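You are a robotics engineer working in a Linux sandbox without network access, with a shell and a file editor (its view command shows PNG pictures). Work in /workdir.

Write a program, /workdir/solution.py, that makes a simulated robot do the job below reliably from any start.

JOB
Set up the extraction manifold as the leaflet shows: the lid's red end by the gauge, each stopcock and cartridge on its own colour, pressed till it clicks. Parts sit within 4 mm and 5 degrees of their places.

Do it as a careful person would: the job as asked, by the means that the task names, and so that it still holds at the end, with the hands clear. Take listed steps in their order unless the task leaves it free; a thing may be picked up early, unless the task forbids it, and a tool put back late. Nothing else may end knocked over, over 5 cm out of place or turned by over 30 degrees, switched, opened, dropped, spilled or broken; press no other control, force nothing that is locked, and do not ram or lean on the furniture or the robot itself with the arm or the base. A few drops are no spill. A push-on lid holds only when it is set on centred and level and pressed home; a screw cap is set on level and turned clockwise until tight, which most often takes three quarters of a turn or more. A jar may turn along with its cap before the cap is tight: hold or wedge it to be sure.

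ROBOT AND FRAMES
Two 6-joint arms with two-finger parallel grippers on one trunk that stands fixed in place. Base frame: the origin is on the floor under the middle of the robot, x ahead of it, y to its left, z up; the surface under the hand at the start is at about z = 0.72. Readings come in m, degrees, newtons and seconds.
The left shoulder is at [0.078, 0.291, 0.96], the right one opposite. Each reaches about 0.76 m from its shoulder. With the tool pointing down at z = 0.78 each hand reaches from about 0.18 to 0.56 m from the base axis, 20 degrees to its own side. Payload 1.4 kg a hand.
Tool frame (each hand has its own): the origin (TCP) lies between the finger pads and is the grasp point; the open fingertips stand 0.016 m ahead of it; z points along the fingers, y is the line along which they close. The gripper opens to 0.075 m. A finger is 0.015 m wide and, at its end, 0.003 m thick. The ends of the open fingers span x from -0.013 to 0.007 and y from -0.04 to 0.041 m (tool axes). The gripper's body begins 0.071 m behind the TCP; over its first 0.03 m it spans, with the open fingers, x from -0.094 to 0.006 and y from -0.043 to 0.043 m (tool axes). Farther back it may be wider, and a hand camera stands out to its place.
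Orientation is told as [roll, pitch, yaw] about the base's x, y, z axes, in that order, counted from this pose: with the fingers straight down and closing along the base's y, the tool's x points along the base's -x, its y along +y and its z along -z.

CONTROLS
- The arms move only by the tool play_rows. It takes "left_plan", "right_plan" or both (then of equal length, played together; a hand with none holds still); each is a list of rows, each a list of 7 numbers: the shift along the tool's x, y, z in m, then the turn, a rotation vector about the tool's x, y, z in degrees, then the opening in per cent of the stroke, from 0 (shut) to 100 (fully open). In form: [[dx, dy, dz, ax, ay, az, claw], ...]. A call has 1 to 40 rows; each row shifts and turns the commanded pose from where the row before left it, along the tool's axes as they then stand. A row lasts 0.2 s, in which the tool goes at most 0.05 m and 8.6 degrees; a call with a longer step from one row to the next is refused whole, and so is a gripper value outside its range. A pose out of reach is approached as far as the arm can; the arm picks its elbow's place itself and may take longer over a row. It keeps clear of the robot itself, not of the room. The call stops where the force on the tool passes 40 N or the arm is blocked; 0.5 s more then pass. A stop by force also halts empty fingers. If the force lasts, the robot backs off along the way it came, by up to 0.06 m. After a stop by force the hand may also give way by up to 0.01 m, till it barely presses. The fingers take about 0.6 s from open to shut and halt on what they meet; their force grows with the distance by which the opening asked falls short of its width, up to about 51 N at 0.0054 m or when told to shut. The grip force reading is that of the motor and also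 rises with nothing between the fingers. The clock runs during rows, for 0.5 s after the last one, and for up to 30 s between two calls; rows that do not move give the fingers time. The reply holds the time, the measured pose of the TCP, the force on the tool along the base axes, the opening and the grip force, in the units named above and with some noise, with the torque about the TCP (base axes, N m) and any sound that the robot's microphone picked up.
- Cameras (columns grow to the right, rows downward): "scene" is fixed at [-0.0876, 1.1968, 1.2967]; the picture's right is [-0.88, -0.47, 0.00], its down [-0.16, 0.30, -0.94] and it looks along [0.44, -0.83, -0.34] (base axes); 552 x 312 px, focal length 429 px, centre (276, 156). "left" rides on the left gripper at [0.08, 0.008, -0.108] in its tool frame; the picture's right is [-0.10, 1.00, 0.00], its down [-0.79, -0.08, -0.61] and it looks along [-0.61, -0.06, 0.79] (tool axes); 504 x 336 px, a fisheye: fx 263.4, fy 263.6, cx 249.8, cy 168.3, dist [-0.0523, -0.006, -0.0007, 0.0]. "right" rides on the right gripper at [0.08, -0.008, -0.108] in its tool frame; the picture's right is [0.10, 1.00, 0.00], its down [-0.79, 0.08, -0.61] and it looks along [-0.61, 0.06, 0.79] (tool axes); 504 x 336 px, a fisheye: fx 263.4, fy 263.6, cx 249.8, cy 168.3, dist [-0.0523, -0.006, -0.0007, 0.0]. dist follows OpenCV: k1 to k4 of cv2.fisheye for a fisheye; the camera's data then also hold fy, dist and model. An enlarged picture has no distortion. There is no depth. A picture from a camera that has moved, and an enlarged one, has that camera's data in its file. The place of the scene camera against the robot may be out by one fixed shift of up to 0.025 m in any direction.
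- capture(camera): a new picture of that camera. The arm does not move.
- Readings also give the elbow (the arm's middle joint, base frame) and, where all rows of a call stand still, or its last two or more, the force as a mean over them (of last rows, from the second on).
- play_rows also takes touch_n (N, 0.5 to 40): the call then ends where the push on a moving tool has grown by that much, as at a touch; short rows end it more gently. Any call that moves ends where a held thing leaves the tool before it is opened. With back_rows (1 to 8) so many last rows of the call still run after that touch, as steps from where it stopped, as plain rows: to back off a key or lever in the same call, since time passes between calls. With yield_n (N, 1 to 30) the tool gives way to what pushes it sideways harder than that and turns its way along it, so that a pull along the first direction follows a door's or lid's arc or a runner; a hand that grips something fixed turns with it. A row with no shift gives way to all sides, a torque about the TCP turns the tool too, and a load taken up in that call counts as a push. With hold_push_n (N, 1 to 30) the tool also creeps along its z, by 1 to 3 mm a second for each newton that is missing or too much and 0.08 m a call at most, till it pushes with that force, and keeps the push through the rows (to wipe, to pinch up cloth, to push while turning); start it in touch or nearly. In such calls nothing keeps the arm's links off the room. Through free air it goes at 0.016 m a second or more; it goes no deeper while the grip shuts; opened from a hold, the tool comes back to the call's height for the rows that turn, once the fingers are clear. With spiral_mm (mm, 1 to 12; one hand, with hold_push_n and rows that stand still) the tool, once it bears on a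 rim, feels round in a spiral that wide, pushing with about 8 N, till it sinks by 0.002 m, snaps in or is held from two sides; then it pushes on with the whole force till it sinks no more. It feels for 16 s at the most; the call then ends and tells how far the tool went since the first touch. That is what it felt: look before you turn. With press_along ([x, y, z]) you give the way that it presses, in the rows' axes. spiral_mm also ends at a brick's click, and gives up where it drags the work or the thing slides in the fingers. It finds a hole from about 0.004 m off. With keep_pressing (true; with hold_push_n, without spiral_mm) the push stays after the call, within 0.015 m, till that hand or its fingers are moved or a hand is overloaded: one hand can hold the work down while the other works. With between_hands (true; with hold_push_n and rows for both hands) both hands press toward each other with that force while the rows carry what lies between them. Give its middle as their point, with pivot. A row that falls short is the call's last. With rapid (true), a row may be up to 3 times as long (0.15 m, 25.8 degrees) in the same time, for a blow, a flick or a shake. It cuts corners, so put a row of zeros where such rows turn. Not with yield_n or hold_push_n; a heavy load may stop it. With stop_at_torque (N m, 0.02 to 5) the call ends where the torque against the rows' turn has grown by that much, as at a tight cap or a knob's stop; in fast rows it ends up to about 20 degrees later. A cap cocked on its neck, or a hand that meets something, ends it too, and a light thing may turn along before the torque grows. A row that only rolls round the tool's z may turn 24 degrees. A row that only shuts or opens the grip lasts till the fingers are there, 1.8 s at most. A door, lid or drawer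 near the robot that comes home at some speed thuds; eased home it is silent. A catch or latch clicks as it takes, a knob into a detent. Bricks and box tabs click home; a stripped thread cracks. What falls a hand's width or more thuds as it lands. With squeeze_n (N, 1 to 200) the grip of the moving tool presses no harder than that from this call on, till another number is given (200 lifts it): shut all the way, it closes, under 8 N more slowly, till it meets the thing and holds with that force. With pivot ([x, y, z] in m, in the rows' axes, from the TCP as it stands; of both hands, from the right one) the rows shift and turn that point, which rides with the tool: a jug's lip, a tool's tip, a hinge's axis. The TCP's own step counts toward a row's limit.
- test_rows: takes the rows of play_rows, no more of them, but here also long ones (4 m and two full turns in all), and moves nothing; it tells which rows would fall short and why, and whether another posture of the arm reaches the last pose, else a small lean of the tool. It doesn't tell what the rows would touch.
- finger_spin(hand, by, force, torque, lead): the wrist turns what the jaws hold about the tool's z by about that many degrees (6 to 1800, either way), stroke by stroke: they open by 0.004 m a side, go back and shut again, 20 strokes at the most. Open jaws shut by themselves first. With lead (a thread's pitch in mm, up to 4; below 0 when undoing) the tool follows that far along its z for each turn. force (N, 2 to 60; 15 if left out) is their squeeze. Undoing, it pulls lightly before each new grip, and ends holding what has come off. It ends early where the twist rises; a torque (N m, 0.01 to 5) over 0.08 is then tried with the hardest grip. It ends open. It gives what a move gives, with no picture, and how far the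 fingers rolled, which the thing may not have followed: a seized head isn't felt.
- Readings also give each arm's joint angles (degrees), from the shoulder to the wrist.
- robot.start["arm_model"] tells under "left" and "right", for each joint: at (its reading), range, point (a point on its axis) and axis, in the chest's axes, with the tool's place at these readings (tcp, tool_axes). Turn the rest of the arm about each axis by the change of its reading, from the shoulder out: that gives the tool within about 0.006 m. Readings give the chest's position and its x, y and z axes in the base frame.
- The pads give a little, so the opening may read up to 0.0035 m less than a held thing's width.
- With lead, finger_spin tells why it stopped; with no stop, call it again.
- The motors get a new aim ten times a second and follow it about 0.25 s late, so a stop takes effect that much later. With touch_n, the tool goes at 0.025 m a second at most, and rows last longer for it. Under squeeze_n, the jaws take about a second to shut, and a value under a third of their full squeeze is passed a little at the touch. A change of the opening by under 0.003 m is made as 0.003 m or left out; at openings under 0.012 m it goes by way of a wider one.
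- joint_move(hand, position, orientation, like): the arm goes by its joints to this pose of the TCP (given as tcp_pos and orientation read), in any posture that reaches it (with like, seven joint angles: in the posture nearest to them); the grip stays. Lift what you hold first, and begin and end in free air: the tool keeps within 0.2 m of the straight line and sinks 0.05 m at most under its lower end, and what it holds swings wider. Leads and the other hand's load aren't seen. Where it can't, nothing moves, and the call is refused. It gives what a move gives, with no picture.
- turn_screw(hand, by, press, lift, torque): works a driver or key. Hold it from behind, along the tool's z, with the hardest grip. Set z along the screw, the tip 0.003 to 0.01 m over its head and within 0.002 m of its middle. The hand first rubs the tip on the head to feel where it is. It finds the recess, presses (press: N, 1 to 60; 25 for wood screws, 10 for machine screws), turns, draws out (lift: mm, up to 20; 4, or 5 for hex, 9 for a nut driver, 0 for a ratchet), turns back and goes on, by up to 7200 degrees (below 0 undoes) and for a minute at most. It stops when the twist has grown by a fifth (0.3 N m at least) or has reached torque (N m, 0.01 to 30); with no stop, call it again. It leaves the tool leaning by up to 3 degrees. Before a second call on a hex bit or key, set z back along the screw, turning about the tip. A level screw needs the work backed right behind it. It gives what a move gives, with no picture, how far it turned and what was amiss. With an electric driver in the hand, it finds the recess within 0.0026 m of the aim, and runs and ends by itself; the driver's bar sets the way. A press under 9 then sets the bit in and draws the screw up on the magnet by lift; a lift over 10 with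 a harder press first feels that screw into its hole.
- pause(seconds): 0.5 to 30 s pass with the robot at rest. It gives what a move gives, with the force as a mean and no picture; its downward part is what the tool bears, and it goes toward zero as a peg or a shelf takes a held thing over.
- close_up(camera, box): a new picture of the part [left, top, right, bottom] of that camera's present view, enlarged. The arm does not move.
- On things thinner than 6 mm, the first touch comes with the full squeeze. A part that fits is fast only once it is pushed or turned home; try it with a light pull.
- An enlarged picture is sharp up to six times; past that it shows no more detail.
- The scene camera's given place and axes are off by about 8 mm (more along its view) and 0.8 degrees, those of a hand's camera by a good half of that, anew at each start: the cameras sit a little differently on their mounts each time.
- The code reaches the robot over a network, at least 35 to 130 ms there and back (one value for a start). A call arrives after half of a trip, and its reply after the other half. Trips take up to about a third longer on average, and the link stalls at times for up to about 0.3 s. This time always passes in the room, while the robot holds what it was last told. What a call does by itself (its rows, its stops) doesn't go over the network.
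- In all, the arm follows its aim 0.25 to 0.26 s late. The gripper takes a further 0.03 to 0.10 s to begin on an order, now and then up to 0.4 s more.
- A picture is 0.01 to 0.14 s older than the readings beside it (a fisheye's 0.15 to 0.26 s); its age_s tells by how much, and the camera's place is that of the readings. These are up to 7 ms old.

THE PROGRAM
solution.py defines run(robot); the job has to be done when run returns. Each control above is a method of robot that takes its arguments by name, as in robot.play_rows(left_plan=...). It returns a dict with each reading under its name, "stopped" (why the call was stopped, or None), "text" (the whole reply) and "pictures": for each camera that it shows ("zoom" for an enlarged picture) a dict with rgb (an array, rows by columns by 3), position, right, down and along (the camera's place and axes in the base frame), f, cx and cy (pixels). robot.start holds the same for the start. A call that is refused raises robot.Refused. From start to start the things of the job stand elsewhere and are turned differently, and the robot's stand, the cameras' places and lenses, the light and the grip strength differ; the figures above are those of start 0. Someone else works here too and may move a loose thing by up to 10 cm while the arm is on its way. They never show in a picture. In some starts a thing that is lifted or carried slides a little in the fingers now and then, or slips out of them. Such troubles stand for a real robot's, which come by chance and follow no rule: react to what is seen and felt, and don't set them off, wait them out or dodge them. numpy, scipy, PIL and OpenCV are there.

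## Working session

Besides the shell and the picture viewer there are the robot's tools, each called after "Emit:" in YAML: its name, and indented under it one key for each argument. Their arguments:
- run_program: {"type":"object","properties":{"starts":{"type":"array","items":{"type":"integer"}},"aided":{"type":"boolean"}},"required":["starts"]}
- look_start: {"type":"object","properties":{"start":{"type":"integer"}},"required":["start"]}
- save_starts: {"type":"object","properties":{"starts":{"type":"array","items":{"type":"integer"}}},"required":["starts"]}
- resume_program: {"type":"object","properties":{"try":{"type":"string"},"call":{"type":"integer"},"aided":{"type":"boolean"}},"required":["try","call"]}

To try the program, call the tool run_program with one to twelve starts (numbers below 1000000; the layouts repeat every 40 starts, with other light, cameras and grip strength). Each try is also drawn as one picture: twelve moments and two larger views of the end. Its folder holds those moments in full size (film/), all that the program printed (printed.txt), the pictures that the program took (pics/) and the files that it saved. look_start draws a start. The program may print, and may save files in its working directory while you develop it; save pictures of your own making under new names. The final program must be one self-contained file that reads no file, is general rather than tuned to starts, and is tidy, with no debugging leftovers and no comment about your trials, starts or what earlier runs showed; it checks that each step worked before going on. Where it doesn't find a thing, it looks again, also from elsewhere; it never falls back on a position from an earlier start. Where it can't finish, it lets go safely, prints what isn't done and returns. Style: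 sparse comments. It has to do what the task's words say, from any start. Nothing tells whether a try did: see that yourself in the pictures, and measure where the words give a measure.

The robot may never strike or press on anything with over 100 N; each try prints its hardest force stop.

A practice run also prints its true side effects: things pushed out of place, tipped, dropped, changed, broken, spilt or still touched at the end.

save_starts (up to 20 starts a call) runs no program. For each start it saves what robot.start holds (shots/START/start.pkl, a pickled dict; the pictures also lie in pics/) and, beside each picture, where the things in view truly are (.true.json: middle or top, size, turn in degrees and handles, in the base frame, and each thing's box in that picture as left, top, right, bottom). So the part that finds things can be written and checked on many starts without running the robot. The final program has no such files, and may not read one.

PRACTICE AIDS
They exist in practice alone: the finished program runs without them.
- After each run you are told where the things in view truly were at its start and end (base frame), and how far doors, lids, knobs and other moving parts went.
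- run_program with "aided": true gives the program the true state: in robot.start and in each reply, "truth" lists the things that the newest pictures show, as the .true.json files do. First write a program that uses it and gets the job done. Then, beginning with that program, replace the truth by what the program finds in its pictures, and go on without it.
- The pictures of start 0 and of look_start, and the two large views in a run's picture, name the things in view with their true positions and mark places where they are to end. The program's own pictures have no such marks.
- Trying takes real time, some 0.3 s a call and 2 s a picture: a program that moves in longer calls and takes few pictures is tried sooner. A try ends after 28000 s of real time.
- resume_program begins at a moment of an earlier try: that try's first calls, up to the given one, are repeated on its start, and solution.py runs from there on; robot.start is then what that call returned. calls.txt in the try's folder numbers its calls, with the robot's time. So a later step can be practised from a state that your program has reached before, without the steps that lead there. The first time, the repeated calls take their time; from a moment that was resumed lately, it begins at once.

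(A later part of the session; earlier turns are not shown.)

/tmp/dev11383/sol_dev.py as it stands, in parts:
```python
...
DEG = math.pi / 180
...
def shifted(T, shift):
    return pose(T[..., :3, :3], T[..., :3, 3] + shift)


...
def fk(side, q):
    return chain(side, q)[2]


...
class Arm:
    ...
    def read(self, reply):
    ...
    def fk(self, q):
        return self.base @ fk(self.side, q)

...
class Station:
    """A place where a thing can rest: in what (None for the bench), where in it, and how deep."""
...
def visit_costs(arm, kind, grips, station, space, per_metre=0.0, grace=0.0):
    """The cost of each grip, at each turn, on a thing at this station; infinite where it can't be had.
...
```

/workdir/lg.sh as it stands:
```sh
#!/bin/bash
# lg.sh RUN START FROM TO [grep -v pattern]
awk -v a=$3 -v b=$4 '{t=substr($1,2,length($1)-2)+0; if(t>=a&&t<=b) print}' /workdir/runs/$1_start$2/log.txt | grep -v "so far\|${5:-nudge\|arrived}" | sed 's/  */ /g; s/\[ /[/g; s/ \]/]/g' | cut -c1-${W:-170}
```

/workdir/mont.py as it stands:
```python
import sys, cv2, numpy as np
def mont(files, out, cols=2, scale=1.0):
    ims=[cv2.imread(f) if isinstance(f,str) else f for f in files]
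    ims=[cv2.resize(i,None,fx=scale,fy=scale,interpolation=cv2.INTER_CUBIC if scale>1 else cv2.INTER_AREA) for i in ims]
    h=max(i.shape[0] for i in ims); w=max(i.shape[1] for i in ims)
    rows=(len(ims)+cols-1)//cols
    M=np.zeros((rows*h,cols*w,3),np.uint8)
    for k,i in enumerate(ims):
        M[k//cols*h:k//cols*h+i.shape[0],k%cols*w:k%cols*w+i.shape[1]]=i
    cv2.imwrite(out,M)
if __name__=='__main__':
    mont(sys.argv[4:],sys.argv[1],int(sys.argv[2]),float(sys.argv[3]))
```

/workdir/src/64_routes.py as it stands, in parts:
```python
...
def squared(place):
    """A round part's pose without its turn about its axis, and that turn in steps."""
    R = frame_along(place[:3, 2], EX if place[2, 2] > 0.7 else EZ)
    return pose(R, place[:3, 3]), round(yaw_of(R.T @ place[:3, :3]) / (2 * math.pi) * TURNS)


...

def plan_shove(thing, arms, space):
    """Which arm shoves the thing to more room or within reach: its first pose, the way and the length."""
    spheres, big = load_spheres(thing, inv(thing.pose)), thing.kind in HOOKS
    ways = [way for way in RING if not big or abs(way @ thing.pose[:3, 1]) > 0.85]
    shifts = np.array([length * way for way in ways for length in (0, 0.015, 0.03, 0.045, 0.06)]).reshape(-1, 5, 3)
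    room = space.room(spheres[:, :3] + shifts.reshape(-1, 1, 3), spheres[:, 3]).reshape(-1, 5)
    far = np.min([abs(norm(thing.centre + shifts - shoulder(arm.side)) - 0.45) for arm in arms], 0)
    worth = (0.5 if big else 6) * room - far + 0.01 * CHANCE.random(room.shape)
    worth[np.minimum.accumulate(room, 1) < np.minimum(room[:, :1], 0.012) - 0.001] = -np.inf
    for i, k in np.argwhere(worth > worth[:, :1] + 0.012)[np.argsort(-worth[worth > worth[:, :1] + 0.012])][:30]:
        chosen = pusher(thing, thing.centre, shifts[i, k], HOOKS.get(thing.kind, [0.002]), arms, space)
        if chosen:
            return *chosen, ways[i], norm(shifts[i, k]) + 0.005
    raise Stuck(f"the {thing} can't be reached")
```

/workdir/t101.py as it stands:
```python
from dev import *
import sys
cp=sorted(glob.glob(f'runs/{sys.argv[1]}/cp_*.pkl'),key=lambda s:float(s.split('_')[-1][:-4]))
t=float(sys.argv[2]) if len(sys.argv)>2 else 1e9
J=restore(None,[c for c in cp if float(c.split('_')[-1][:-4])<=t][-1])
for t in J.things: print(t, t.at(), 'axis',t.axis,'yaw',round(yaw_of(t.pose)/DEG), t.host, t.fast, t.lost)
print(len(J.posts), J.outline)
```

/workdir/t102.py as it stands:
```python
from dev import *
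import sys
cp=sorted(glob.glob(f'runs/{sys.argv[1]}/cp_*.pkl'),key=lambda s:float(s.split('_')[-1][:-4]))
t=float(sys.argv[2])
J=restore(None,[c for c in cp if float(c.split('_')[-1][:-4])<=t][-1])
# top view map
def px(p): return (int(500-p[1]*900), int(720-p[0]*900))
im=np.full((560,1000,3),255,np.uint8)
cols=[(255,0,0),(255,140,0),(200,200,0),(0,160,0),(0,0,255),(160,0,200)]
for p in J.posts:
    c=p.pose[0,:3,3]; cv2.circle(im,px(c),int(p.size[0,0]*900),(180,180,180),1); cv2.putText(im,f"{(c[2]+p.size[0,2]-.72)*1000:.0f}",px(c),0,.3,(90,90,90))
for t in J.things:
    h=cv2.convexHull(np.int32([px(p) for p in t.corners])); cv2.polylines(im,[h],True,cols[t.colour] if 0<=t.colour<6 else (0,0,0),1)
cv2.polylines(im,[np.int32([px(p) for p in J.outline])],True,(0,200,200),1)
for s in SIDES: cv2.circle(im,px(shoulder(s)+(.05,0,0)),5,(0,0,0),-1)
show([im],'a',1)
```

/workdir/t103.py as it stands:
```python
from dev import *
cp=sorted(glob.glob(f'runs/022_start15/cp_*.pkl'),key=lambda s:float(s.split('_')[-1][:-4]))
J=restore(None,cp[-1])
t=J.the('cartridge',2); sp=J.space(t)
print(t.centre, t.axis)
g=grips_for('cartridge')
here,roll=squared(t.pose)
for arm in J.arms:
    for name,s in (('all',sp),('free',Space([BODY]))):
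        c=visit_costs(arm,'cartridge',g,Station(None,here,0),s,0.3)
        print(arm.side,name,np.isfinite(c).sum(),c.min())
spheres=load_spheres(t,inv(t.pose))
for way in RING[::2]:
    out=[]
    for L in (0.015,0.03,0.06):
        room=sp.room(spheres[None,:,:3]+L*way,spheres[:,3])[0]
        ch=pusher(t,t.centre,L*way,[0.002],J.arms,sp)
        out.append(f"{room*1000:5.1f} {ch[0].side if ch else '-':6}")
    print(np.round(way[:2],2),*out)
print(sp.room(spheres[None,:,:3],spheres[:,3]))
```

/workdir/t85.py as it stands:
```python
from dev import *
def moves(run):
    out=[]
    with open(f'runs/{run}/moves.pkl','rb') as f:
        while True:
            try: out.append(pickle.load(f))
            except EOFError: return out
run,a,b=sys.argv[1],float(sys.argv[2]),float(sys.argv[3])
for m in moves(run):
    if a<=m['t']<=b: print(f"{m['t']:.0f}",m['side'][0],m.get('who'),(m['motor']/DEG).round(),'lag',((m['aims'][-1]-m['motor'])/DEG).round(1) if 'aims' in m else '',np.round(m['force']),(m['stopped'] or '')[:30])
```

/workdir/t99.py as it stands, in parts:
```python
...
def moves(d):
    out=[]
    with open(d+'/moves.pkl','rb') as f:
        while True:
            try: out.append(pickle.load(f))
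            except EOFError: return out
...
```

```bash
cd /workdir && cat >> t103.py <<'E'
import time
src=open('src/64_routes.py').read()
exec(src[src.index('def plan_shove'):].replace('[:30]',''))
for k in range(4):
    t0=time.time(); arm,start,way,L=plan_shove(t,J.arms,sp); print(arm.side,way,L,start[:3,2],time.time()-t0)
    t.pose=shifted(t.pose,way*(L-0.005)); here,roll=squared(t.pose)
    for arm in J.arms:
        c=visit_costs(arm,'cartridge',g,Station(None,here,0),sp,0.3); print('  ',arm.side,np.isfinite(c).sum(),c.min())
E
python3 t103.py | tail -13; grep -n "TROUBLE\|STUCK\|CAP\|== .*\(cartridge\|stopcock\)\| leg " runs/022_start48/log.txt | sed 's/  */ /g' | cut -c1-130 | awk -F'[][]' '$2>400' | head -100
```

```text
[ 0.5  -0.87]  -3.5 -      -10.9 -        2.7 -     
[ 0.77 -0.64]   1.3 -       -1.3 -       10.7 -     
[ 0.94 -0.34]   6.5 -        9.2 -       21.8 -     
[0.]
right [-0.17  0.98  0.  ] 0.019999999999999997 [ 0.35  0.61 -0.71] 3.341477155685425
   left 0 inf
   right 0 inf
left [ 0.98 -0.17  0.  ] 0.034999999999999996 [ 0.5   0.   -0.87] 2.0565786361694336
   left 0 inf
   right 0 inf
left [0.77 0.64 0.  ] 0.019999999999999997 [ 0.5   0.   -0.87] 0.23187041282653809
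   left 0 inf
   right 0 inf
310:[438] STUCK the lid can't be reached
312:[438] STUCK the lid can't be reached
314:[438] STUCK the lid can't be reached
329:[467] leg right 8.036 tilt 30 [-7.02 -1.8 37.69] w0.028 to tank [ 0.58 -0.09 0.84]
345:[501] leg right 2.42 tilt 40 [-8.41 1.52 36.9 ] w0.028 to tank [ 0.57 -0.05 0.83]
412:[596] == red stopcock 0 5
413:[596] leg right 10.28 tilt 90 [ 8.91 -8.91 36.5 ] w0.013 to lid [ 0.58 -0.13 0.85]
452:[647] leg right 0.7517 tilt 45 [ 8.26 8.26 37.36] w0.013 to lid [ 0.57 -0.13 0.85]
485:[692] == orange stopcock 0 5
486:[692] leg right 6.539 tilt 80 [ 9.8 -5.66 38.44] w0.013 to lid [ 0.57 -0.1 0.85]
492:[702] TROUBLE the orange stopcock is not where it was [ 0.37 -0.16 0.73]
503:[717] leg right 9.937 tilt -180 [10.59 -4.91 20.5 ] w0.041 to None [ 0.37 -0.1 0.73]
518:[747] leg right 5.346 tilt 70 [10.49 6.06 37.88] w0.013 to lid [ 0.57 -0.1 0.85]
522:[752] leg right 5.882 tilt 70 [11.7 -3.14 40.38] w0.013 to lid [ 0.57 -0.1 0.85]
568:[805] leg right 1.232 tilt 30 [ 2.53 9.46 39.53] w0.013 to lid [ 0.58 -0.1 0.85]
572:[809] leg right 0.7193 tilt 30 [ 3.75 9.05 39.53] w0.013 to lid [ 0.58 -0.1 0.85]
609:[843] == yellow stopcock 0 5
610:[843] leg right 2.54 tilt 45 [-11.28 3.02 42.36] w0.013 to lid [ 0.58 -0.06 0.85]
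661:[905] TROUBLE the yellow stopcock did not click [ 0.6 -0.06 0.9 ]
667:[914] TROUBLE a pose is out of the arm's reach [ 0.6 -0.06 0.91]
673:[917] TROUBLE a pose is out of the arm's reach [ 0.61 -0.05 0.9 ]
679:[920] TROUBLE a pose is out of the arm's reach [ 0.63 -0.04 0.94]
685:[924] TROUBLE a pose is out of the arm's reach [ 0.64 -0.04 0.94]
691:[927] TROUBLE a pose is out of the arm's reach [ 0.64 -0.04 0.96]
697:[932] TROUBLE the arm was stopped on its way [ 0.64 -0.04 0.97]
703:[936] TROUBLE a pose is out of the arm's reach [ 0.65 -0.03 0.99]
709:[939] TROUBLE a pose is out of the arm's reach [ 0.65 -0.03 0.98]
715:[943] TROUBLE a pose is out of the arm's reach [ 0.66 -0.03 0.97]
727:[957] == green stopcock 0 5
728:[957] STUCK the green stopcock can't be reached
729:[957] == blue stopcock 0 5
730:[957] leg right 8.915 tilt -180 [10.59 -4.91 20.5 ] w0.041 to None [0.39 0.01 0.73]
735:[962] TROUBLE the arm was stopped on its way [ 0.33 -0.27 0.73]
736:[965] leg right 9.33 tilt -180 [10.81 -5.96 20.5 ] w0.041 to None [0.39 0.01 0.73]
750:[994] leg left 8.218 tilt 70 [11.19 -4.64 40.38] w0.013 to lid [0.57 0.01 0.85]
756:[1003] leg left 4.497 tilt 62 [12.35 -0. 41.9 ] w0.013 to lid [0.57 0.01 0.85]
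804:[1048] TROUBLE the hand is far from its aim [0.57 0.01 0.89]
811:[1068] leg left 6.787 tilt 90 [ 9.91 1.31 36.5 ] w0.013 to lid [0.57 0.01 0.85]
838:[1110] leg left 8.777 tilt 90 [ 9.91 -1.31 36.5 ] w0.013 to lid [0.57 0.01 0.85]
844:[1117] TROUBLE the blue stopcock is not where it was [0.36 0. 0.73]
855:[1129] leg right 10.66 tilt 90 [-12.17 -3.26 36.5 ] w0.013 to lid [0.57 0.01 0.85]
861:[1134] leg right 10.59 tilt 90 [-11.64 4.82 36.5 ] w0.013 to lid [0.57 0.01 0.85]
890:[1170] leg left 3.437 tilt 55 [-4.69 11.33 35.67] w0.013 to lid [0.56 0. 0.85]
896:[1179] leg left 3.375 tilt 45 [-1.52 11.58 42.36] w0.013 to lid [0.56 0.01 0.85]
931:[1223] == purple stopcock 0 5
932:[1223] leg right 6.74 tilt 70 [11.7 3.14 40.38] w0.013 to lid [0.56 0.04 0.85]
936:[1231] leg right 6.553 tilt 70 [12.01 -1.58 40.38] w0.013 to lid [0.56 0.04 0.85]
977:[1281] leg left 1.653 tilt 30 [ 7.77 5.96 39.53] w0.013 to lid [0.57 0.04 0.85]
1019:[1335] == yellow stopcock 0 5
1032:[1358] STUCK the yellow stopcock can't be reached
1033:[1358] == green stopcock 0 5
1034:[1358] STUCK the green stopcock can't be reached
1035:[1358] == yellow stopcock 4 6.5
1036:[1358] STUCK the yellow stopcock can't be reached
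1037:[1358] STUCK the yellow stopcock can't be reached
1038:[1358] == green stopcock 4 6.5
1039:[1358] STUCK the green stopcock can't be reached
1054:[1386] leg right 6.93 tilt 70 [12.11 -0. 40.38] w0.013 to lid [ 0.57 -0.03 0.85]
1099:[1439] leg right 2.274 tilt 45 [ 4.47 10.79 37.36] w0.013 to lid [ 0.57 -0.03 0.85]
1103:[1444] leg right 2.201 tilt 45 [ 4.47 10.79 37.36] w0.013 to lid [ 0.57 -0.03 0.85]
1131:[1475] leg right 2.954 tilt 45 [-11.28 3.02 42.36] w0.013 to lid [ 0.57 -0.03 0.85]
1135:[1479] leg right 2.566 tilt 45 [ 4.47 10.79 37.36] w0.013 to lid [ 0.57 -0.03 0.85]
1169:[1516] leg right 3.653 tilt 45 [-11.28 3.02 42.36] w0.013 to lid [ 0.57 -0.03 0.85]
1173:[1520] leg right 2.946 tilt 45 [ 4.47 10.79 37.36] w0.013 to lid [ 0.57 -0.03 0.85]
1208:[1556] leg right 2.596 tilt 45 [ 4.47 10.79 37.36] w0.013 to lid [ 0.57 -0.03 0.85]
1214:[1562] leg right 2.682 tilt 45 [ 5.84 10.11 37.36] w0.013 to lid [ 0.57 -0.03 0.85]
1243:[1600] leg right 3.389 tilt 45 [-10.79 4.47 42.36] w0.013 to lid [ 0.57 -0.03 0.85]
1247:[1603] leg right 3.1 tilt 62 [ 7.52 9.8 39.4 ] w0.013 to lid [ 0.57 -0.03 0.85]
1289:[1656] TROUBLE the hand is far from its aim [ 0.57 -0.03 0.89]
1292:[1662] CAP green stopcock
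1297:[1677] == yellow stopcock 3 495
1298:[1677] STUCK the yellow stopcock can't be reached
1299:[1677] STUCK the yellow stopcock can't be reached
1300:[1677] == red cartridge 0 5
1311:[1691] leg right 1.622 tilt 62 [-7.46 7.46 23.4 ] w0.015 to red stopcock [ 0.58 -0.13 0.88]
1315:[1695] TROUBLE the red cartridge is not where it was [ 0.58 -0.13 0.92]
1326:[1710] STUCK the red cartridge can't be reached
1327:[1710] == orange cartridge 0 5
1434:[1849] STUCK the orange cartridge is nowhere to be seen
1435:[1849] == blue cartridge 0 5
1436:[1849] leg right 6.227 tilt -50 [ 6.92 4. 53.6 ] w0.015 to blue stopcock [0.57 0.01 0.88]
1448:[1865] TROUBLE the fingers landed on something [ 0.53 -0.37 0.73]
1449:[1866] leg right 6.542 tilt 80 [ 8.24 4.76 27.94] w0.015 to blue stopcock [0.57 0.01 0.88]
1461:[1886] TROUBLE the fingers landed on something [ 0.53 -0.37 0.73]
1462:[1887] leg right 6.329 tilt 80 [ 8.24 4.76 19.94] w0.015 to blue stopcock [0.57 0.01 0.88]
1474:[1900] TROUBLE the fingers landed on something [ 0.53 -0.37 0.73]
1475:[1902] leg right 6.937 tilt 90 [ 7.1 4.1 35. ] w0.015 to blue stopcock [0.57 0.01 0.88]
1486:[1914] TROUBLE the fingers landed on something [ 0.53 -0.37 0.73]
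1487:[1916] leg right 7.279 tilt 90 [ 7.1 4.1 35. ] w0.015 to blue stopcock [0.57 0.01 0.88]
1499:[1928] TROUBLE the fingers landed on something [ 0.53 -0.37 0.73]
1500:[1930] leg right 6.847 tilt 90 [ 7.1 4.1 43. ] w0.015 to blue stopcock [0.57 0.01 0.88]
1536:[1975] == purple cartridge 0 5
1537:[1975] leg right 9.899 tilt -75 [12.57 1.65 32.78] w0.015 to None [0.39 0.04 0.73]
1550:[2000] CAP purple cartridgeTraceback (most recent call last):
  File "/workdir/t103.py", line 25, in <module>
    t0=time.time(); arm,start,way,L=plan_shove(t,J.arms,sp); print(arm.side,way,L,start[:3,2],time.time()-t0)
                                    ~~~~~~~~~~^^^^^^^^^^^^^
  File "<string>", line 14, in plan_shove
sol_dev.Stuck: the yellow cartridge can't be reached
```

```bash
cd /workdir && ./lg.sh 022 48 868 921 | grep -v "travel\|watch\|anchored left" | head -60; python3 t85.py 022_start48 880 916 | cut -c1-200
```

```text
[873] fit94 sight yellow stopcock q0.63 0.68/119 0.60/127 [0.15 1.73 -0.69] [0.93 -0.23 1.14]
[873] fit94 sight lid q0.70 0.69/369 0.72/392 [-1.98 2.69 1.23] [-0.03 0.06 0.27]
[880] aimed 5 [-0.41 0.36] [0.67 -0.67 0.6]
[880] fit95 sight yellow stopcock q0.64 0.69/113 0.63/112 [-0.05 -0.46 0.44] [0.04 0.09 -4.39]
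[880] fit95 sight lid q0.68 0.65/419 0.71/415 [0.64 -1.04 0.23] [-0.15 0.16 -0.1]
[883] aimed 2 [0.16 -0.15] [0.76 2.04 0.53]
[884] dipped [5.02 1.55 -0.77]
[886] PECK stopcock lid 0 [4.9 1.31 -1.64]
[887] fit96 sight yellow stopcock q0.60 0.66/118 0.56/132 [0.05 -0.07 -0.23] [-0.21 -0.22 3.9]
[887] fit96 sight lid q0.74 0.69/364 0.80/326 [0.93 -0.33 0.38] [-0.06 0.03 -0.25]
[894] aimed 5 [2.82 0.86] [0.6 -1.24 1.29]
[894] fit97 sight yellow stopcock q0.63 0.74/98 0.58/132 [-0.02 -0.57 0.32] [-0.28 0.14 -12.24]
[894] fit97 sight lid q0.66 0.63/437 0.70/402 [-0.17 -0.23 1.17] [0.08 -0.06 0.25]
[900] aimed 5 [0.37 0.94] [0.46 5.36 4.14]
[902] dipped [0.15 -1.18 -7.67]
[903] PECK stopcock lid 1 [0.01 -1.51 -10.31]
[905] press 8 12.25 [25.09 6.38 29.24] None
[905] TROUBLE the yellow stopcock did not click [0.6 -0.06 0.9]
[905] seat 11.22 lid -60 0
[914] anchored right True [0.13 -0.91 0.64 0.44 -0.28 -0.76]
[914] TROUBLE a pose is out of the arm's reach [0.6 -0.06 0.91]
[914] seat 11.24 lid -60 0
[917] SAYS right hand out of reach, approached as far as the arm can: row 2 (row 2: joint 3 at its end (1 is at the shoulder); short by 0.002 m and 3.0 degrees)
[917] anchored right True [0.19 1.11 -1.06 1.03 0. -0.36]
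[917] anchored right True [0.21 -1.04 -3.3 -0.21 -0. -0.05]
[917] TROUBLE a pose is out of the arm's reach [0.61 -0.05 0.9]
[917] seat 11.22 lid -60 0
[920] SAYS right hand out of reach, approached as far as the arm can: row 1 (row 1: joint 3 at its end (1 is at the shoulder); short by 0.004 m and 1.0 degrees)
[920] anchored right True [0.19 0.35 -0.53 0.35 0.03 -0.16]
[920] anchored right True [0.23 1.16 -6.13 1.44 0.1 -0.15]
[920] TROUBLE a pose is out of the arm's reach [0.63 -0.04 0.94]
[920] seat 11.21 lid -60 0
882 r nudge [ 17.  59.  36.  61.  50. -58.] lag [ 0.4 -0.3  2.6 -0.6 -1.  -0.9] [-7. -2.  0.] 
883 r nudge [ 17.  59.  36.  61.  50. -59.] lag [ 0.4 -0.6  3.  -1.9 -0.9 -0.4] [-12.  -3.  -2.] 
884 r follow [ 17.  62.  33.  62.  50. -59.] lag [ 0.3 -0.   3.4 -1.7 -0.4 -0.2] [-10.  -2.  -0.] 
886 r press [ 17.  61.  35.  60.  49. -59.] lag [ 0.5 -0.2  4.  -0.9  1.7 -0.6] [-1. -1.  4.] 
887 r follow [ 17.  60.  33.  61.  50. -59.] lag [ 0.3 -2.7  2.9 -1.5  0.5 -0.4] [ 0. -1. -2.] 
890 r nudge [ 17.  60.  34.  62.  50. -54.] lag [ 0.3 -2.6  2.1 -0.   0.8  0.4] [11.  2.  1.] 
890 r nudge [ 17.  60.  33.  62.  51. -54.] lag [ 0.3 -2.4  3.2 -2.3  0.6  0.4] [8. 2. 2.] 
892 r nudge [ 17.  60.  33.  61.  51. -53.] lag [ 0.3 -2.2  2.7 -1.6  0.5  0.3] [-2. -1. -2.] 
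893 r nudge [ 17.  60.  33.  61.  51. -53.] lag [ 0.3 -2.2  2.7 -1.6  0.5  0.7] [3. 1. 0.] 
894 r nudge [ 17.  60.  35.  61.  51. -52.] lag [ 0.3 -2.2  1.1 -1.1  0.5  0.4] [4. 0. 0.] 
896 r nudge [ 17.  60.  36.  61.  49. -64.] lag [ 0.3 -2.5  3.4 -1.7 -1.4 -1.1] [ 4.  0. -0.] 
897 r nudge [ 17.  60.  36.  63.  48. -67.] lag [ 0.3 -2.5  2.8  0.2 -1.1 -0.3] [12.  3.  2.] 
898 r nudge [ 17.  60.  37.  62.  48. -67.] lag [ 0.3 -2.3  2.4  0.4  1.2  1. ] [ 2.  0. -2.] 
899 r nudge [ 17.  60.  36.  63.  49. -67.] lag [ 0.3 -2.4  2.6  0.1  1.   0.8] [-1. -0. -2.] 
900 r nudge [ 17.  60.  37.  62.  49. -65.] lag [ 0.3 -2.1  2.2 -1.3  0.9  0.6] [ 2. -0. -1.] 
902 r follow [ 17.  60.  37.  62.  49. -65.] lag [ 0.3  0.4  1.3 -0.8  0.5  0. ] [-10.  -2.  -2.] 
903 r press [ 17.  60.  38.  61.  50. -65.] lag [0.2 0.  2.3 0.5 2.8 0.1] [2. 1. 4.] 
905 r press [ 15.  69.  16.  71.  44. -73.] lag [ 0.7  8.  -1.8 11.9  5.6  0.5] [-4. -2. 14.] 
910 l None [ 24. -22. 111.  73.  89.  -1.] lag  [ 0. -1. -3.] 
914 r None [ 23.  74.  -0.  71.  79. -10.] lag  [-6. -2. -4.] 
```

```bash
cd /workdir && python3 t102.py 022_start48 850; ./lg.sh 022 48 1386 1520 | grep -v "travel\|watch\|anchored left" | head -80
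```

```text
[1386] fit140 search green stopcock q0.76 0.79/25 0.87/33 0.75/27 [1.59 -2.37 1.01] [4.11 5.45 18.79]
[1386] leg right 6.93 tilt 70 [12.11 -0. 40.38] w0.013 to lid [0.57 -0.03 0.85]
[1392] fit141 spot green stopcock q0.78 [-1.53 5.64 -0.9] [3.41 5.8 0.37]
[1394] fit142 spot green stopcock q0.77 0.79/203 0.77/212 [0.44 0.87 -0.45] [0.04 -0.49 0.12]
[1395] aimed 1 [0.15 0.08] [0.09 0.01 0.12]
[1398] aimed 1 [0.79 0.4] [0.18 -0.23 0.13]
[1401] shut 0.0117 [-0.81 -0. -2.31] -0.5431
[1403] fit143 hold green stopcock q0.74 [0.05 0.22 -0.28] [3.4 0.93 -0.33]
[1403] seat 0.2235 lid 82.5 0
[1418] fit144 sight green stopcock q0.71 0.62/53 0.77/146 [-0.47 0.07 -0.16] [-0.46 2.91 -18.22]
[1418] fit144 sight lid q0.69 0.75/441 0.64/364 [-2.32 2.25 0.94] [0.05 -0.2 -0.24]
[1418] seat 0.08426 lid 60 0
[1422] fit145 sight green stopcock q0.74 0.69/67 0.80/139 [0.04 -0.04 -0.] [0.18 0.62 -0.28]
[1422] fit145 sight lid q0.68 0.75/446 0.60/363 [-0.14 0.04 -0.46] [0.01 -0.05 -0.]
[1427] aimed 4 [0.37 0.05] [0.31 -0.64 0.61]
[1427] fit146 sight green stopcock q0.73 0.67/71 0.78/139 [-0.04 -0.02 -0.02] [-0. 0.31 -0.04]
[1427] fit146 sight lid q0.70 0.77/423 0.62/344 [-0.28 0.44 0.15] [0.01 0.02 -0.05]
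[1430] aimed 2 [-0.15 0.1] [-0.12 -0.67 0.91]
[1432] dipped [-0.34 -0.41 -4.34]
[1433] PECK stopcock lid 0 [0.43 -0.91 -10.8]
[1435] lowered [0.84 -0.12 0.69]
[1439] fit147 sight green stopcock q0.67 0.64/53 0.71/142 [3.82 -2.03 2.93] [0.45 0.21 2.58]
[1439] fit147 sight lid q0.54 0.69/489 0.41/515 [3.82 -2.52 1.34] [-0.06 0.48 0.56]
[1439] SEATED green stopcock [0.27 -0.59 1.6] [-0.57 0.01 2.02]
[1439] leg right 2.274 tilt 45 [4.47 10.79 37.36] w0.013 to lid [0.57 -0.03 0.85]
[1444] fit148 spot green stopcock q0.69 [-3.66 0.79 3.82] [-0.51 -0.16 -47.19]
[1444] leg right 2.201 tilt 45 [4.47 10.79 37.36] w0.013 to lid [0.57 -0.03 0.85]
[1448] fit149 spot green stopcock q0.72 [-5.88 2.19 3.36] [0.65 0.28 39.94]
[1450] fit150 spot green stopcock q0.69 0.77/188 0.62/187 [2.79 0.78 0.2] [-0.07 -0.89 3.49]
[1454] aimed 3 [-0.19 -0.18] [0.25 -0.21 0.13]
[1457] aimed 2 [0.86 1.1] [0.85 -1.02 0.38]
[1460] shut 0.0117 [-0.89 0. -0.26] -0.9808
[1462] fit151 hold green stopcock q0.61 [1.97 0.31 -0.39] [1.17 0.12 0.08]
[1462] seat 9.277 lid 67.5 0
[1464] fit152 sight green stopcock q0.64 0.70/72 0.62/113 [-0.81 -0.14 0.31] [-0. -0.09 0.2]
[1464] fit152 sight lid q0.73 0.75/498 0.71/434 [0.02 0.43 1.83] [0.06 -0.58 -0.64]
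[1466] aimed 1 [0.32 -0.01] [-0.29 -0.55 -0.52]
[1468] dipped [-0.46 -0.01 -4.46]
[1469] PECK stopcock lid 0 [-0.74 1.21 -11.49]
[1471] lowered [-0.24 1.21 -0.05]
[1475] fit153 sight green stopcock q0.59 0.52/72 0.63/171 [4.34 1.37 0.53] [0.64 -0.34 -100.03]
[1475] fit153 sight lid q0.66 0.67/549 0.65/522 [4.26 0.88 -1.86] [0.1 -0.59 -0.24]
[1475] SEATED green stopcock [-0.1 -0.6 2.37] [0.04 -0. -99.79]
[1475] leg right 2.954 tilt 45 [-11.28 3.02 42.36] w0.013 to lid [0.57 -0.03 0.85]
[1479] fit154 spot green stopcock q0.75 [-0.13 0.06 3.36] [-0.34 0.64 44.18]
[1479] leg right 2.566 tilt 45 [4.47 10.79 37.36] w0.013 to lid [0.57 -0.03 0.85]
[1483] fit155 spot green stopcock q0.73 [-2.74 1.18 3.37] [0.47 0.7 51.1]
[1485] fit156 spot green stopcock q0.74 0.83/166 0.67/166 [3.08 0.46 -1.16] [-0.06 -1.01 6.38]
[1486] aimed 1 [-0.86 -0.77] [0.09 -0.41 -0.01]
[1489] aimed 1 [0.97 -0.18] [0.22 -0.87 0.14]
[1494] shut 0.0117 [-1.15 0. 0.5] -0.9602
[1495] fit157 hold green stopcock q0.59 [0.69 0.14 1.13] [0.36 0.45 -0.21]
[1495] seat 9.657 lid 82.5 0
[1497] fit158 sight green stopcock q0.62 0.64/86 0.62/110 [-0.11 0.06 0.02] [-0.17 -0.67 -1.64]
[1497] fit158 sight lid q0.71 0.75/497 0.68/433 [0.59 0.91 2.01] [-0.14 0.11 0.09]
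[1501] aimed 2 [0.23 0.21] [-0.43 0.83 -0.43]
[1501] fit159 sight green stopcock q0.62 0.65/81 0.63/115 [0.01 -0.11 -0.03] [0.02 0.27 0.15]
[1501] fit159 sight lid q0.75 0.75/489 0.75/402 [-0.41 0.05 -0.12] [-0.16 0.28 0.28]
[1507] aimed 5 [0.15 1.5] [-1.03 0.83 0.75]
[1509] dipped [-0.44 -0.33 -3.01]
[1510] PECK stopcock lid 0 [0.25 -0.38 -11.55]
[1512] lowered [-0.1 -0.3 -1.46]
[1516] fit160 sight green stopcock q0.52 0.43/68 0.57/175 [5.01 0.31 0.4] [1.16 -0.75 -123.]
[1516] fit160 sight lid q0.66 0.66/530 0.67/524 [5.01 -0.36 -2.35] [0.19 -0.51 -0.27]
[1516] SEATED green stopcock [-0.14 -0.71 2.7] [0.01 0.23 -122.73]
[1516] leg right 3.653 tilt 45 [-11.28 3.02 42.36] w0.013 to lid [0.57 -0.03 0.85]
[1520] fit161 spot green stopcock q0.77 [-1.15 0.09 3.73] [-0.63 0.45 121.32]
[1520] leg right 2.946 tilt 45 [4.47 10.79 37.36] w0.013 to lid [0.57 -0.03 0.85]
```

```bash
cd /workdir && cat t100.py | head -30; cat t99.py | head -12; grep -h "press \|PECK cart" runs/022_start{13,48,17}/log.txt | sed 's/  */ /g' | awk '/PECK cart/{c=1} c' | cut -c1-80 | head -50
```

```text
from t99 import *
import re
for d in sorted(glob.glob(f'runs/022_start*')+glob.glob('runs/018_start*')):
    L=open(d+'/log.txt').read().splitlines(); o={'stopcock':[],'cartridge':[]}; kind=None; snap=False
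    for l in L:
        if ' == ' in l: kind=l.split()[3]
        if 'heard: snap' in l: snap=True
        m=re.match(r'\[\d+\] press (\d+) (\S+)',l)
        if m and snap and kind in o: o[kind].append(f"{m.group(1)}{'s' if 'stopped' in l else ''}/{float(m.group(2)):.0f}"); snap=False
        if 'did not click' in l: o[kind].append(f"X/{float(last):.0f}")
        if m: last=m.group(2)
    print(d[5:],' '.join(o['stopcock']),' | ',' '.join(o['cartridge']))
# tool motion in the easing step before a clicked part is let go
from dev import *
def moves(d):
    out=[]
    with open(d+'/moves.pkl','rb') as f:
        while True:
            try: out.append(pickle.load(f))
            except EOFError: return out
if __name__=='__main__':
  for d in sorted(glob.glob(f'runs/{sys.argv[1]}_start*')):
    M=moves(d); snaps=[float(l.split(']')[0][1:]) for l in open(d+'/log.txt') if 'heard: snap' in l]; o=[]
    for t in snaps:
[1232] PECK cartridge stopcock 0 [-0.35 -1.43 -6.11]
[1234] press 8 10.47 [-0.26 -0.08 1.62] None
[1235] press 14 10.53 [-2.44 0.27 -5.35] None
[1311] PECK cartridge stopcock 0 [-0.4 -1.76 -6.37]
[1312] press 8 10.87 [-0.3 -1.89 1.29] None
[1314] press 14 10.9 [-1.87 -1.88 -4.97] None
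[1356] PECK cartridge stopcock 0 [ 0.05 -0.6 -4.89]
[1358] press 8 10.21 [-0.1 0.33 1.59] None
[1360] press 14 10.21 [ 0.24 -0.47 0.6 ] stopped in row 4 (right hand): the arm 
[1438] PECK cartridge stopcock 0 [-0.01 -0.34 -4.22]
[1440] press 8 11.43 [-0. -0.75 2.38] None
[1442] press 14 11.66 [-1.03 -1.65 -5.13] None
[1478] PECK cartridge stopcock 0 [ 0.26 -0.67 -4.44]
[1480] press 8 12.1 [-0.88 0.15 1.13] None
[1482] press 14 12.23 [-1.81 -0.72 -5.42] None
[1587] PECK cartridge stopcock 0 [ 0.83 -0.2 -7.52]
[1589] press 8 10.72 [0.44 0.25 0.76] None
[1590] press 14 10.79 [-1.13 0.96 -5.8 ] None
[684] press 8 13.54 [ 0.07 -0.19 -0.69] None
[685] press 14 13.52 [-1.61 -0.12 -3.26] None
[687] press 18 13.77 [-2.67 0.78 -6.57] None
[905] press 8 12.25 [25.09 6.38 29.24] None
[1327] press 8 13.65 [-1.49 -0.65 -2.07] None
[1328] press 14 13.66 [-3.15 0.53 -3.75] None
[1330] press 18 13.88 [-3.39 0.75 -6.48] None
[1966] PECK cartridge stopcock 0 [ 0.99 -0.57 -5.88]
[1968] press 8 9.935 [ 0.67 0.08 -0.46] None
[1969] press 14 9.906 [-0.84 0.82 -8.2 ] None
[680] press 8 17.15 [-1.27 -0.21 -0.04] None
[682] press 14 17.21 [-2.4 0.7 -1.36] None
[683] press 18 17.41 [-3.77 0.46 -2.28] None
[685] press 23 17.69 [-4.94 -0.08 -4.03] None
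[790] press 8 16.67 [-1.22 0.48 -0.53] None
[792] press 14 16.82 [-1.83 0.37 -1.51] None
[793] press 18 17.06 [-3.56 0.62 -2.82] None
[795] press 23 17.29 [-5.06 0.61 -4.87] None
[899] press 8 15.72 [-1.5 -1.18 -0.65] None
[900] press 14 15.78 [-3.31 -0.88 -2.35] None
[902] press 18 16.08 [-4.81 -1.28 -4.09] None
[1035] press 8 14.12 [-0.48 0.12 -1.05] None
[1037] press 14 14.4 [-1.88 0.12 -2.95] None
[1038] press 18 14.52 [-3.09 0.29 -3.8 ] None
[1040] press 23 14.63 [-4.28 -0.04 -6. ] None
[1129] press 8 13.16 [-0.17 2.15 -1.08] None
[1130] press 14 13.4 [-2.16 2.29 -3.11] None
[1132] press 18 13.5 [-3.19 3.01 -3.91] None
[1133] press 23 13.64 [-4.28 3.7 -6.03] None
[1224] press 8 11.43 [-0.73 0.83 -1.43] None
[1225] press 14 11.56 [-2.91 1.22 -3.23] None
[1227] press 18 11.61 [-4.68 0.1 -4.52] None
```

```bash
cd /workdir && python3 mont.py v/a.png 4 0.6 runs/022_start48/f153_* runs/022_start48/f154_* runs/022_start48/f155_* runs/022_start48/f156_* runs/022_start48/f160_*
```

```text
(no output)
```

View /workdir/v/a.png

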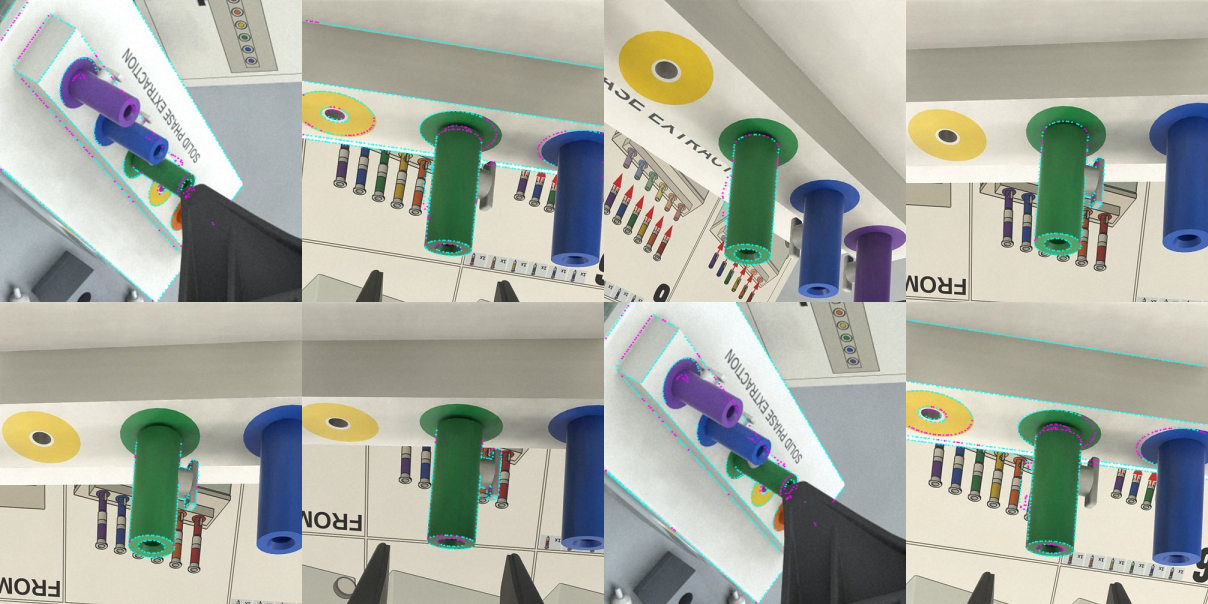

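```bash
cd /workdir && python3 mont.py v/a.png 3 0.75 runs/022_start14/f161_* runs/022_start14/f162_* runs/022_start14/film/1[01]*; cat > t104.py <<'E'
from t99 import *
for d in ('022_start13','022_start14','022_start17','022_start48'):
    d='runs/'+d; M=moves(d); snaps=[float(l.split(']')[0][1:]) for l in open(d+'/log.txt') if 'heard: snap' in l]
    print(d)
    P=[m for m in M if m['held']=='cartridge' and m.get('who')=='press']
    o=''
    for a,b in zip(P,P[1:]+[None]):
        T=fk(a['side'],a['motor'])
        o+=f" {a['force'][2]:.0f}"+('*' if any(abs(t-a['t'])<.6 for t in snaps) else '')+('s' if a['stopped'] else '')
        if b is None or b['t']-a['t']>8: print('  ',a['side'][0],round(a['t']),np.round(a['motor']/DEG),np.round(T[:3,2],2),o); o=''
E
python3 t104.py
```

```text
runs/022_start13
   r 1181 [ 47.  53.  85.  23.  89. -45.] [ 0.2   0.25 -0.95]  5
   l 1235 [ 12.  55.  57.  29.  43. -40.] [ 0.27 -0.81 -0.53]  9 8 13*
   r 1269 [ 34.  44. 106.  13.  54. -46.] [-0.14  0.62 -0.78]  4
   l 1314 [ 40.  61.  49.  31. 155.  47.] [ 0.78  0.53 -0.33]  8 8 12*
   r 1360 [ 43.  58.  65.  -2. 157.  30.] [ 0.87 -0.44 -0.2 ]  8 11 2*s
   r 1398 [ 53.  64.  68.  59. 134.  81.] [ 0.48 -0.52 -0.71]  4
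   r 1442 [ 14.  59.  47.  44.  31. -53.] [ 0.04  0.89 -0.45]  7 7 13*
   r 1482 [  9.  60.  42.  68.  48. 109.] [ 0.02  0.68 -0.73]  4 12 13*
   r 1541 [ 27.  48. 115. -15.  41.  -0.] [-0.03  0.83 -0.55]  7
   l 1590 [  9.  57.  51.  35.  41. -44.] [ 0.28 -0.8  -0.53]  9 8 11*
runs/022_start14
   r 1326 [-21.  70.  53.  55.  60.  92.] [ 0.21  0.45 -0.87]  6 5
   r 1361 [ 30.  44. 120. -21.  49.  -3.] [ 0.07  0.8  -0.6 ]  5
   l 1417 [ 39.  55.  56.  24. 149.  40.] [ 0.82  0.43 -0.37]  8 6 11 2s 3s 3s
   l 1440 [ 40.  56.  55.  26. 150.  43.] [ 0.81  0.45 -0.37]  7 7 13 16 4s 2s
   l 1452 [32. 72. 52. 74. 89.  2.] [-0.27  0.15 -0.95]  4
   l 1489 [ 40.  58.  54.  26. 151.  42.] [ 0.81  0.46 -0.36]  8 5 10 14 1s 3s
   l 1516 [ 40.  57.  55.  25. 150.  42.] [ 0.82  0.45 -0.37]  7 6 12 1s 4s 4s
   l 1527 [34. 69. 59. 71. 95.  8.] [-0.21  0.25 -0.94]  6
   l 1573 [ 41.  54.  58.  23. 150.  41.] [ 0.83  0.44 -0.36]  8 6 12 2s 4s 3s
   l 1594 [34. 70. 54. 74. 95.  8.] [-0.2   0.24 -0.95]  4
   r 1635 [ 33.  48. 104.  12.  41. -41.] [-0.25  0.74 -0.63]  3
   l 1691 [ 37.  62.  41.  49. 148.  56.] [ 0.71  0.52 -0.47]  5 6 12 2s 4s 3s
   l 1716 [ 36.  52.  61.  28. 142.  44.] [ 0.77  0.42 -0.48]  9 10 8 2s 2s 3s
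   l 1728 [ 55.  65.  70.  61. 114. -26.] [ 0.19  0.44 -0.88]  6
   l 1778 [ 38.  58.  50.  34. 157.  48.] [ 0.76  0.57 -0.31]  9
   l 1796 [ 38.  58.  51.  36. 155.  51.] [ 0.75  0.57 -0.34]  10 7 10 13 3s 3s
   l 1828 [ 38.  58.  52.  35. 155.  49.] [ 0.75  0.56 -0.34]  6 7 13 2s 3s 4s
   l 1843 [32. 74. 47. 70. 74. 31.] [-0.29 -0.14 -0.95]  4
   l 1890 [ 38.  49.  81. -13. 154.  25.] [ 0.87  0.46 -0.2 ]  8 6 10 1s 2s 4s
   l 1900 [ 39.  50.  80. -14. 155.  22.] [ 0.87  0.46 -0.19]  7
   l 1911 [ 52.  61.  73.  53. 112.  -3.] [ 0.23  0.32 -0.92]  8
   r 1965 [ 29.  54.  88.  12.  55. -16.] [ 0.04  0.68 -0.73]  5
runs/022_start17
   r 1263 [51. 46. 99. 14. 83. 22.] [ 0.14  0.34 -0.93]  2
   l 1308 [  0.  53.  57.  72.  27. -91.] [-0.02 -0.89 -0.46]  8 8 13*
   l 1357 [ 40.  35. 101. -15. 155.  25.] [ 0.86  0.47 -0.21]  8 11 16*
   r 1408 [ 23.  64.  40.  42.  26. -54.] [-0.13  0.92 -0.37]  9 8 12*
   r 1451 [ 19.  49.  86. -21.  27. -21.] [ 0.11  0.98 -0.19]  8 11 14*
   l 1497 [  49.   66.   46.   52.  147. -111.] [ 0.73  0.43 -0.53]  8 8 1*s
   r 1587 [ 56.  62.  52.   7. 157.  26.] [ 0.95 -0.25 -0.19]  7 9 2*s
runs/022_start48
   r 1969 [ 48.  52.  90. -54. 157.   4.] [ 0.95 -0.31  0.02]  7 10 14*
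```

View /workdir/v/a.png

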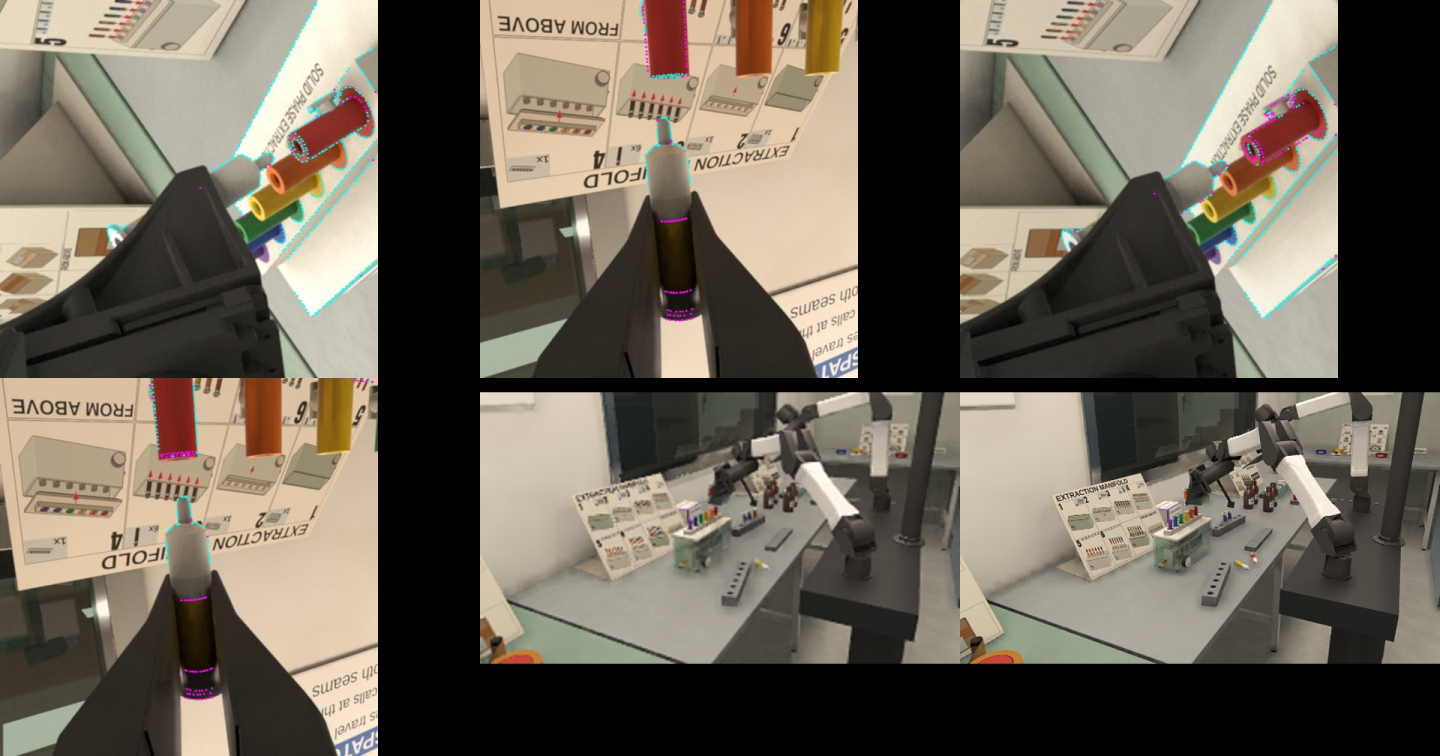

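```bash
cd /workdir && grep "fit.*cartridge" runs/022_start14/log.txt | sed 's/  */ /g' | cut -c1-90 | awk 'NR<9 || /orange/' | head -20; python3 t101.py 022_start14 60 | grep cart; python3 mont.py v/a.png 4 0.7 runs/022_start14/f14[5-9]_spot* runs/022_start14/f150_* runs/022_start14/f156_* runs/022_start14/f18[0-3]_spot*
```

```text
[1289] fit148 spot red cartridge q0.98 [-0.28 -0.72 -0.88] [ 0.07 -0.02 -0.01]
[1291] fit149 spot red cartridge q0.99 1.01/219 1.01/250 [ 0.74 0.58 -0.21] [-0.11 -0.04 -
[1303] fit150 hold red cartridge q0.94 [-0.05 -0.01 0.93] [0.14 0.14 0.03]
[1318] fit151 sight red cartridge q0.81 0.76/212 0.94/130 [ 0.1 -0.25 -0.27] [-0.39 -0.12 
[1318] fit151 sight cartridge rack q0.72 0.74/131 0.73/97 [ 0.78 -2.77 -0.72] [-0. -0.05 0
[1331] fit152 sight red cartridge q0.89 0.79/195 1.00/247 [-3.28 -1.18 0.15] [-0.54 -1.21 
[1331] fit152 sight cartridge rack q0.70 0.69/203 0.75/128 [-2.07 0.47 1.18] [-0.17 0. -1.
[1334] fit153 spot red cartridge q0.97 [-0.6 -3.05 -0.71] [ 0.79 -0.25 -0. ]
[1609] fit175 spot orange cartridge q0.98 [-0.62 -3.31 -1.27] [ 0.51 -0.2 -0.01]
[1611] fit176 spot orange cartridge q0.96 0.99/215 0.95/247 [ 0.22 -0.08 -0.98] [ 0.29 -0.
[1622] fit177 hold orange cartridge q0.31 [-0.19 2.03 -1.92] [0.43 0.17 0.11]
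[1646] fit178 spot orange cartridge q0.57 [-17.33 4.66 0.92] [ 0.07 -0.04 -0.79]
[1650] fit179 spot orange cartridge q0.51 0.57/181 0.49/259 [-0.16 -1.11 -0.13] [-0.07 -0.
[1656] fit180 hold orange cartridge q0.51 [ 0.21 -1.54 0.08] [-2.35 0.01 -0.22]
[1667] fit181 sight orange cartridge q0.44 0.59/47 0.33/47 [0.21 0.09 0.12] [-1.35 2.44 -0
[1670] fit182 sight orange cartridge q0.42 0.68/21 0.35/43 [ 0.11 0.15 -0.08] [-0.43 0.24 
[1695] fit183 sight orange cartridge q0.44 0.62/50 0.29/45 [-0.44 -0.45 -0.01] [ 0.43 -0.2
[1739] fit184 spot orange cartridge q0.51 [-0.24 3.26 0.9 ] [ 0.01 -0.05 -0.96]
[1741] fit185 spot orange cartridge q0.50 0.51/251 0.49/254 [ 0.71 -1. -0.17] [ 0.09 -0. -
[1751] fit186 hold orange cartridge q0.50 [ 0.08 -0.94 -1.34] [ 2.84 -0.04 -0.08]
cartridge rack [ 0.55 -0.27  0.72] axis [0. 0. 1.] yaw 103 None False False
red cartridge [ 0.53 -0.21  0.73] axis [0. 0. 1.] yaw 82 cartridge rack False False
orange cartridge [ 0.56 -0.33  0.73] axis [0. 0. 1.] yaw 93 cartridge rack False False
yellow cartridge [ 0.53 -0.18  0.73] axis [0. 0. 1.] yaw 89 cartridge rack False False
green cartridge [ 0.57 -0.4   0.73] axis [0.93 0.37 0.05] yaw 122 None False False
blue cartridge [ 0.55 -0.29  0.73] axis [0. 0. 1.] yaw 96 cartridge rack False False
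purple cartridge [ 0.54 -0.25  0.73] axis [0. 0. 1.] yaw 96 cartridge rack False False[ WARN:0@0.015] global loadsave.cpp:275 findDecoder imread_('runs/022_start14/f18[0-3]_spot*'): can't open/read file: check file path/integrity
Traceback (most recent call last):
  File "/workdir/mont.py", line 12, in <module>
    mont(sys.argv[4:],sys.argv[1],int(sys.argv[2]),float(sys.argv[3]))
    ~~~~^^^^^^^^^^^^^^^^^^^^^^^^^^^^^^^^^^^^^^^^^^^^^^^^^^^^^^^^^^^^^^
  File "/workdir/mont.py", line 4, in mont
    ims=[cv2.resize(i,None,fx=scale,fy=scale,interpolation=cv2.INTER_CUBIC if scale>1 else cv2.INTER_AREA) for i in ims]
         ~~~~~~~~~~^^^^^^^^^^^^^^^^^^^^^^^^^^^^^^^^^^^^^^^^^^^^^^^^^^^^^^^^^^^^^^^^^^^^^^^^^^^^^^^^^^^^^^^
cv2.error: OpenCV(4.12.0) /io/opencv/modules/imgproc/src/resize.cpp:4208: error: (-215:Assertion failed) !ssize.empty() in function 'resize'
```

```bash
cd /workdir && ./lg.sh 022 14 1326 1366 | grep -v "travel\|watch\|anchored left\|aimed" | head -30;  ./lg.sh 022 14 1611 1650 | grep -v "travel\|watch\|anchored left\|aimed" | head -30; python3 mont.py v/a.png 5 0.6 runs/022_start14/f15[3-6]_* runs/022_start14/f17[5-9]_*
```

```text
[1326] lowered [-4.76 -1.59 -2.4]
[1331] fit152 sight red cartridge q0.89 0.79/195 1.00/247 [-3.28 -1.18 0.15] [-0.54 -1.21 0.04]
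[1331] fit152 sight cartridge rack q0.70 0.69/203 0.75/128 [-2.07 0.47 1.18] [-0.17 0. -1.21]
[1331] SEATED red cartridge [-0.19 2.18 -1.32] [1.09 0.63 1.25]
[1331] leg right 8.313 tilt -42 [6.46 2.68 54.51] w0.015 to None [0.39 0.04 0.73]
[1334] fit153 spot red cartridge q0.97 [-0.6 -3.05 -0.71] [0.79 -0.25 -0.]
[1336] fit154 spot red cartridge q0.91 0.97/220 0.87/267 [-0.29 0.22 -0.77] [-0.17 0.2 0.]
[1345] shut 0.016 [0.8 0. -1.02] -0.152
[1347] fit155 hold red cartridge q0.37 [1.16 0.28 -11.62] [-0.67 -0.91 -0.24]
[1347] seat 0.2785 None -27.78 0
[1361] lowered [-0.16 0.23 1.18]
[1366] leg left 4.753 tilt 70 [6.28 8.18 29.88] w0.015 to red stopcock [0.59 0.01 0.88]
[1611] fit176 spot orange cartridge q0.96 0.99/215 0.95/247 [0.22 -0.08 -0.98] [0.29 -0.19 0.]
[1620] shut 0.0156 [2.04 -0. 0.24] 0.3321
[1622] fit177 hold orange cartridge q0.31 [-0.19 2.03 -1.92] [0.43 0.17 0.11]
[1622] seat 0.3677 None -159 0
[1635] lowered [0.45 0.91 -0.11]
[1639] leg left 4.08 tilt 70 [-10.23 -1.35 21.88] w0.015 to orange stopcock [0.59 0.04 0.88]
[1646] fit178 spot orange cartridge q0.57 [-17.33 4.66 0.92] [0.07 -0.04 -0.79]
[1646] leg left 3.422 tilt 62 [-10.46 -1.38 23.4] w0.015 to orange stopcock [0.59 0.04 0.88]
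[1650] fit179 spot orange cartridge q0.51 0.57/181 0.49/259 [-0.16 -1.11 -0.13] [-0.07 -0.01 -0.12]
```

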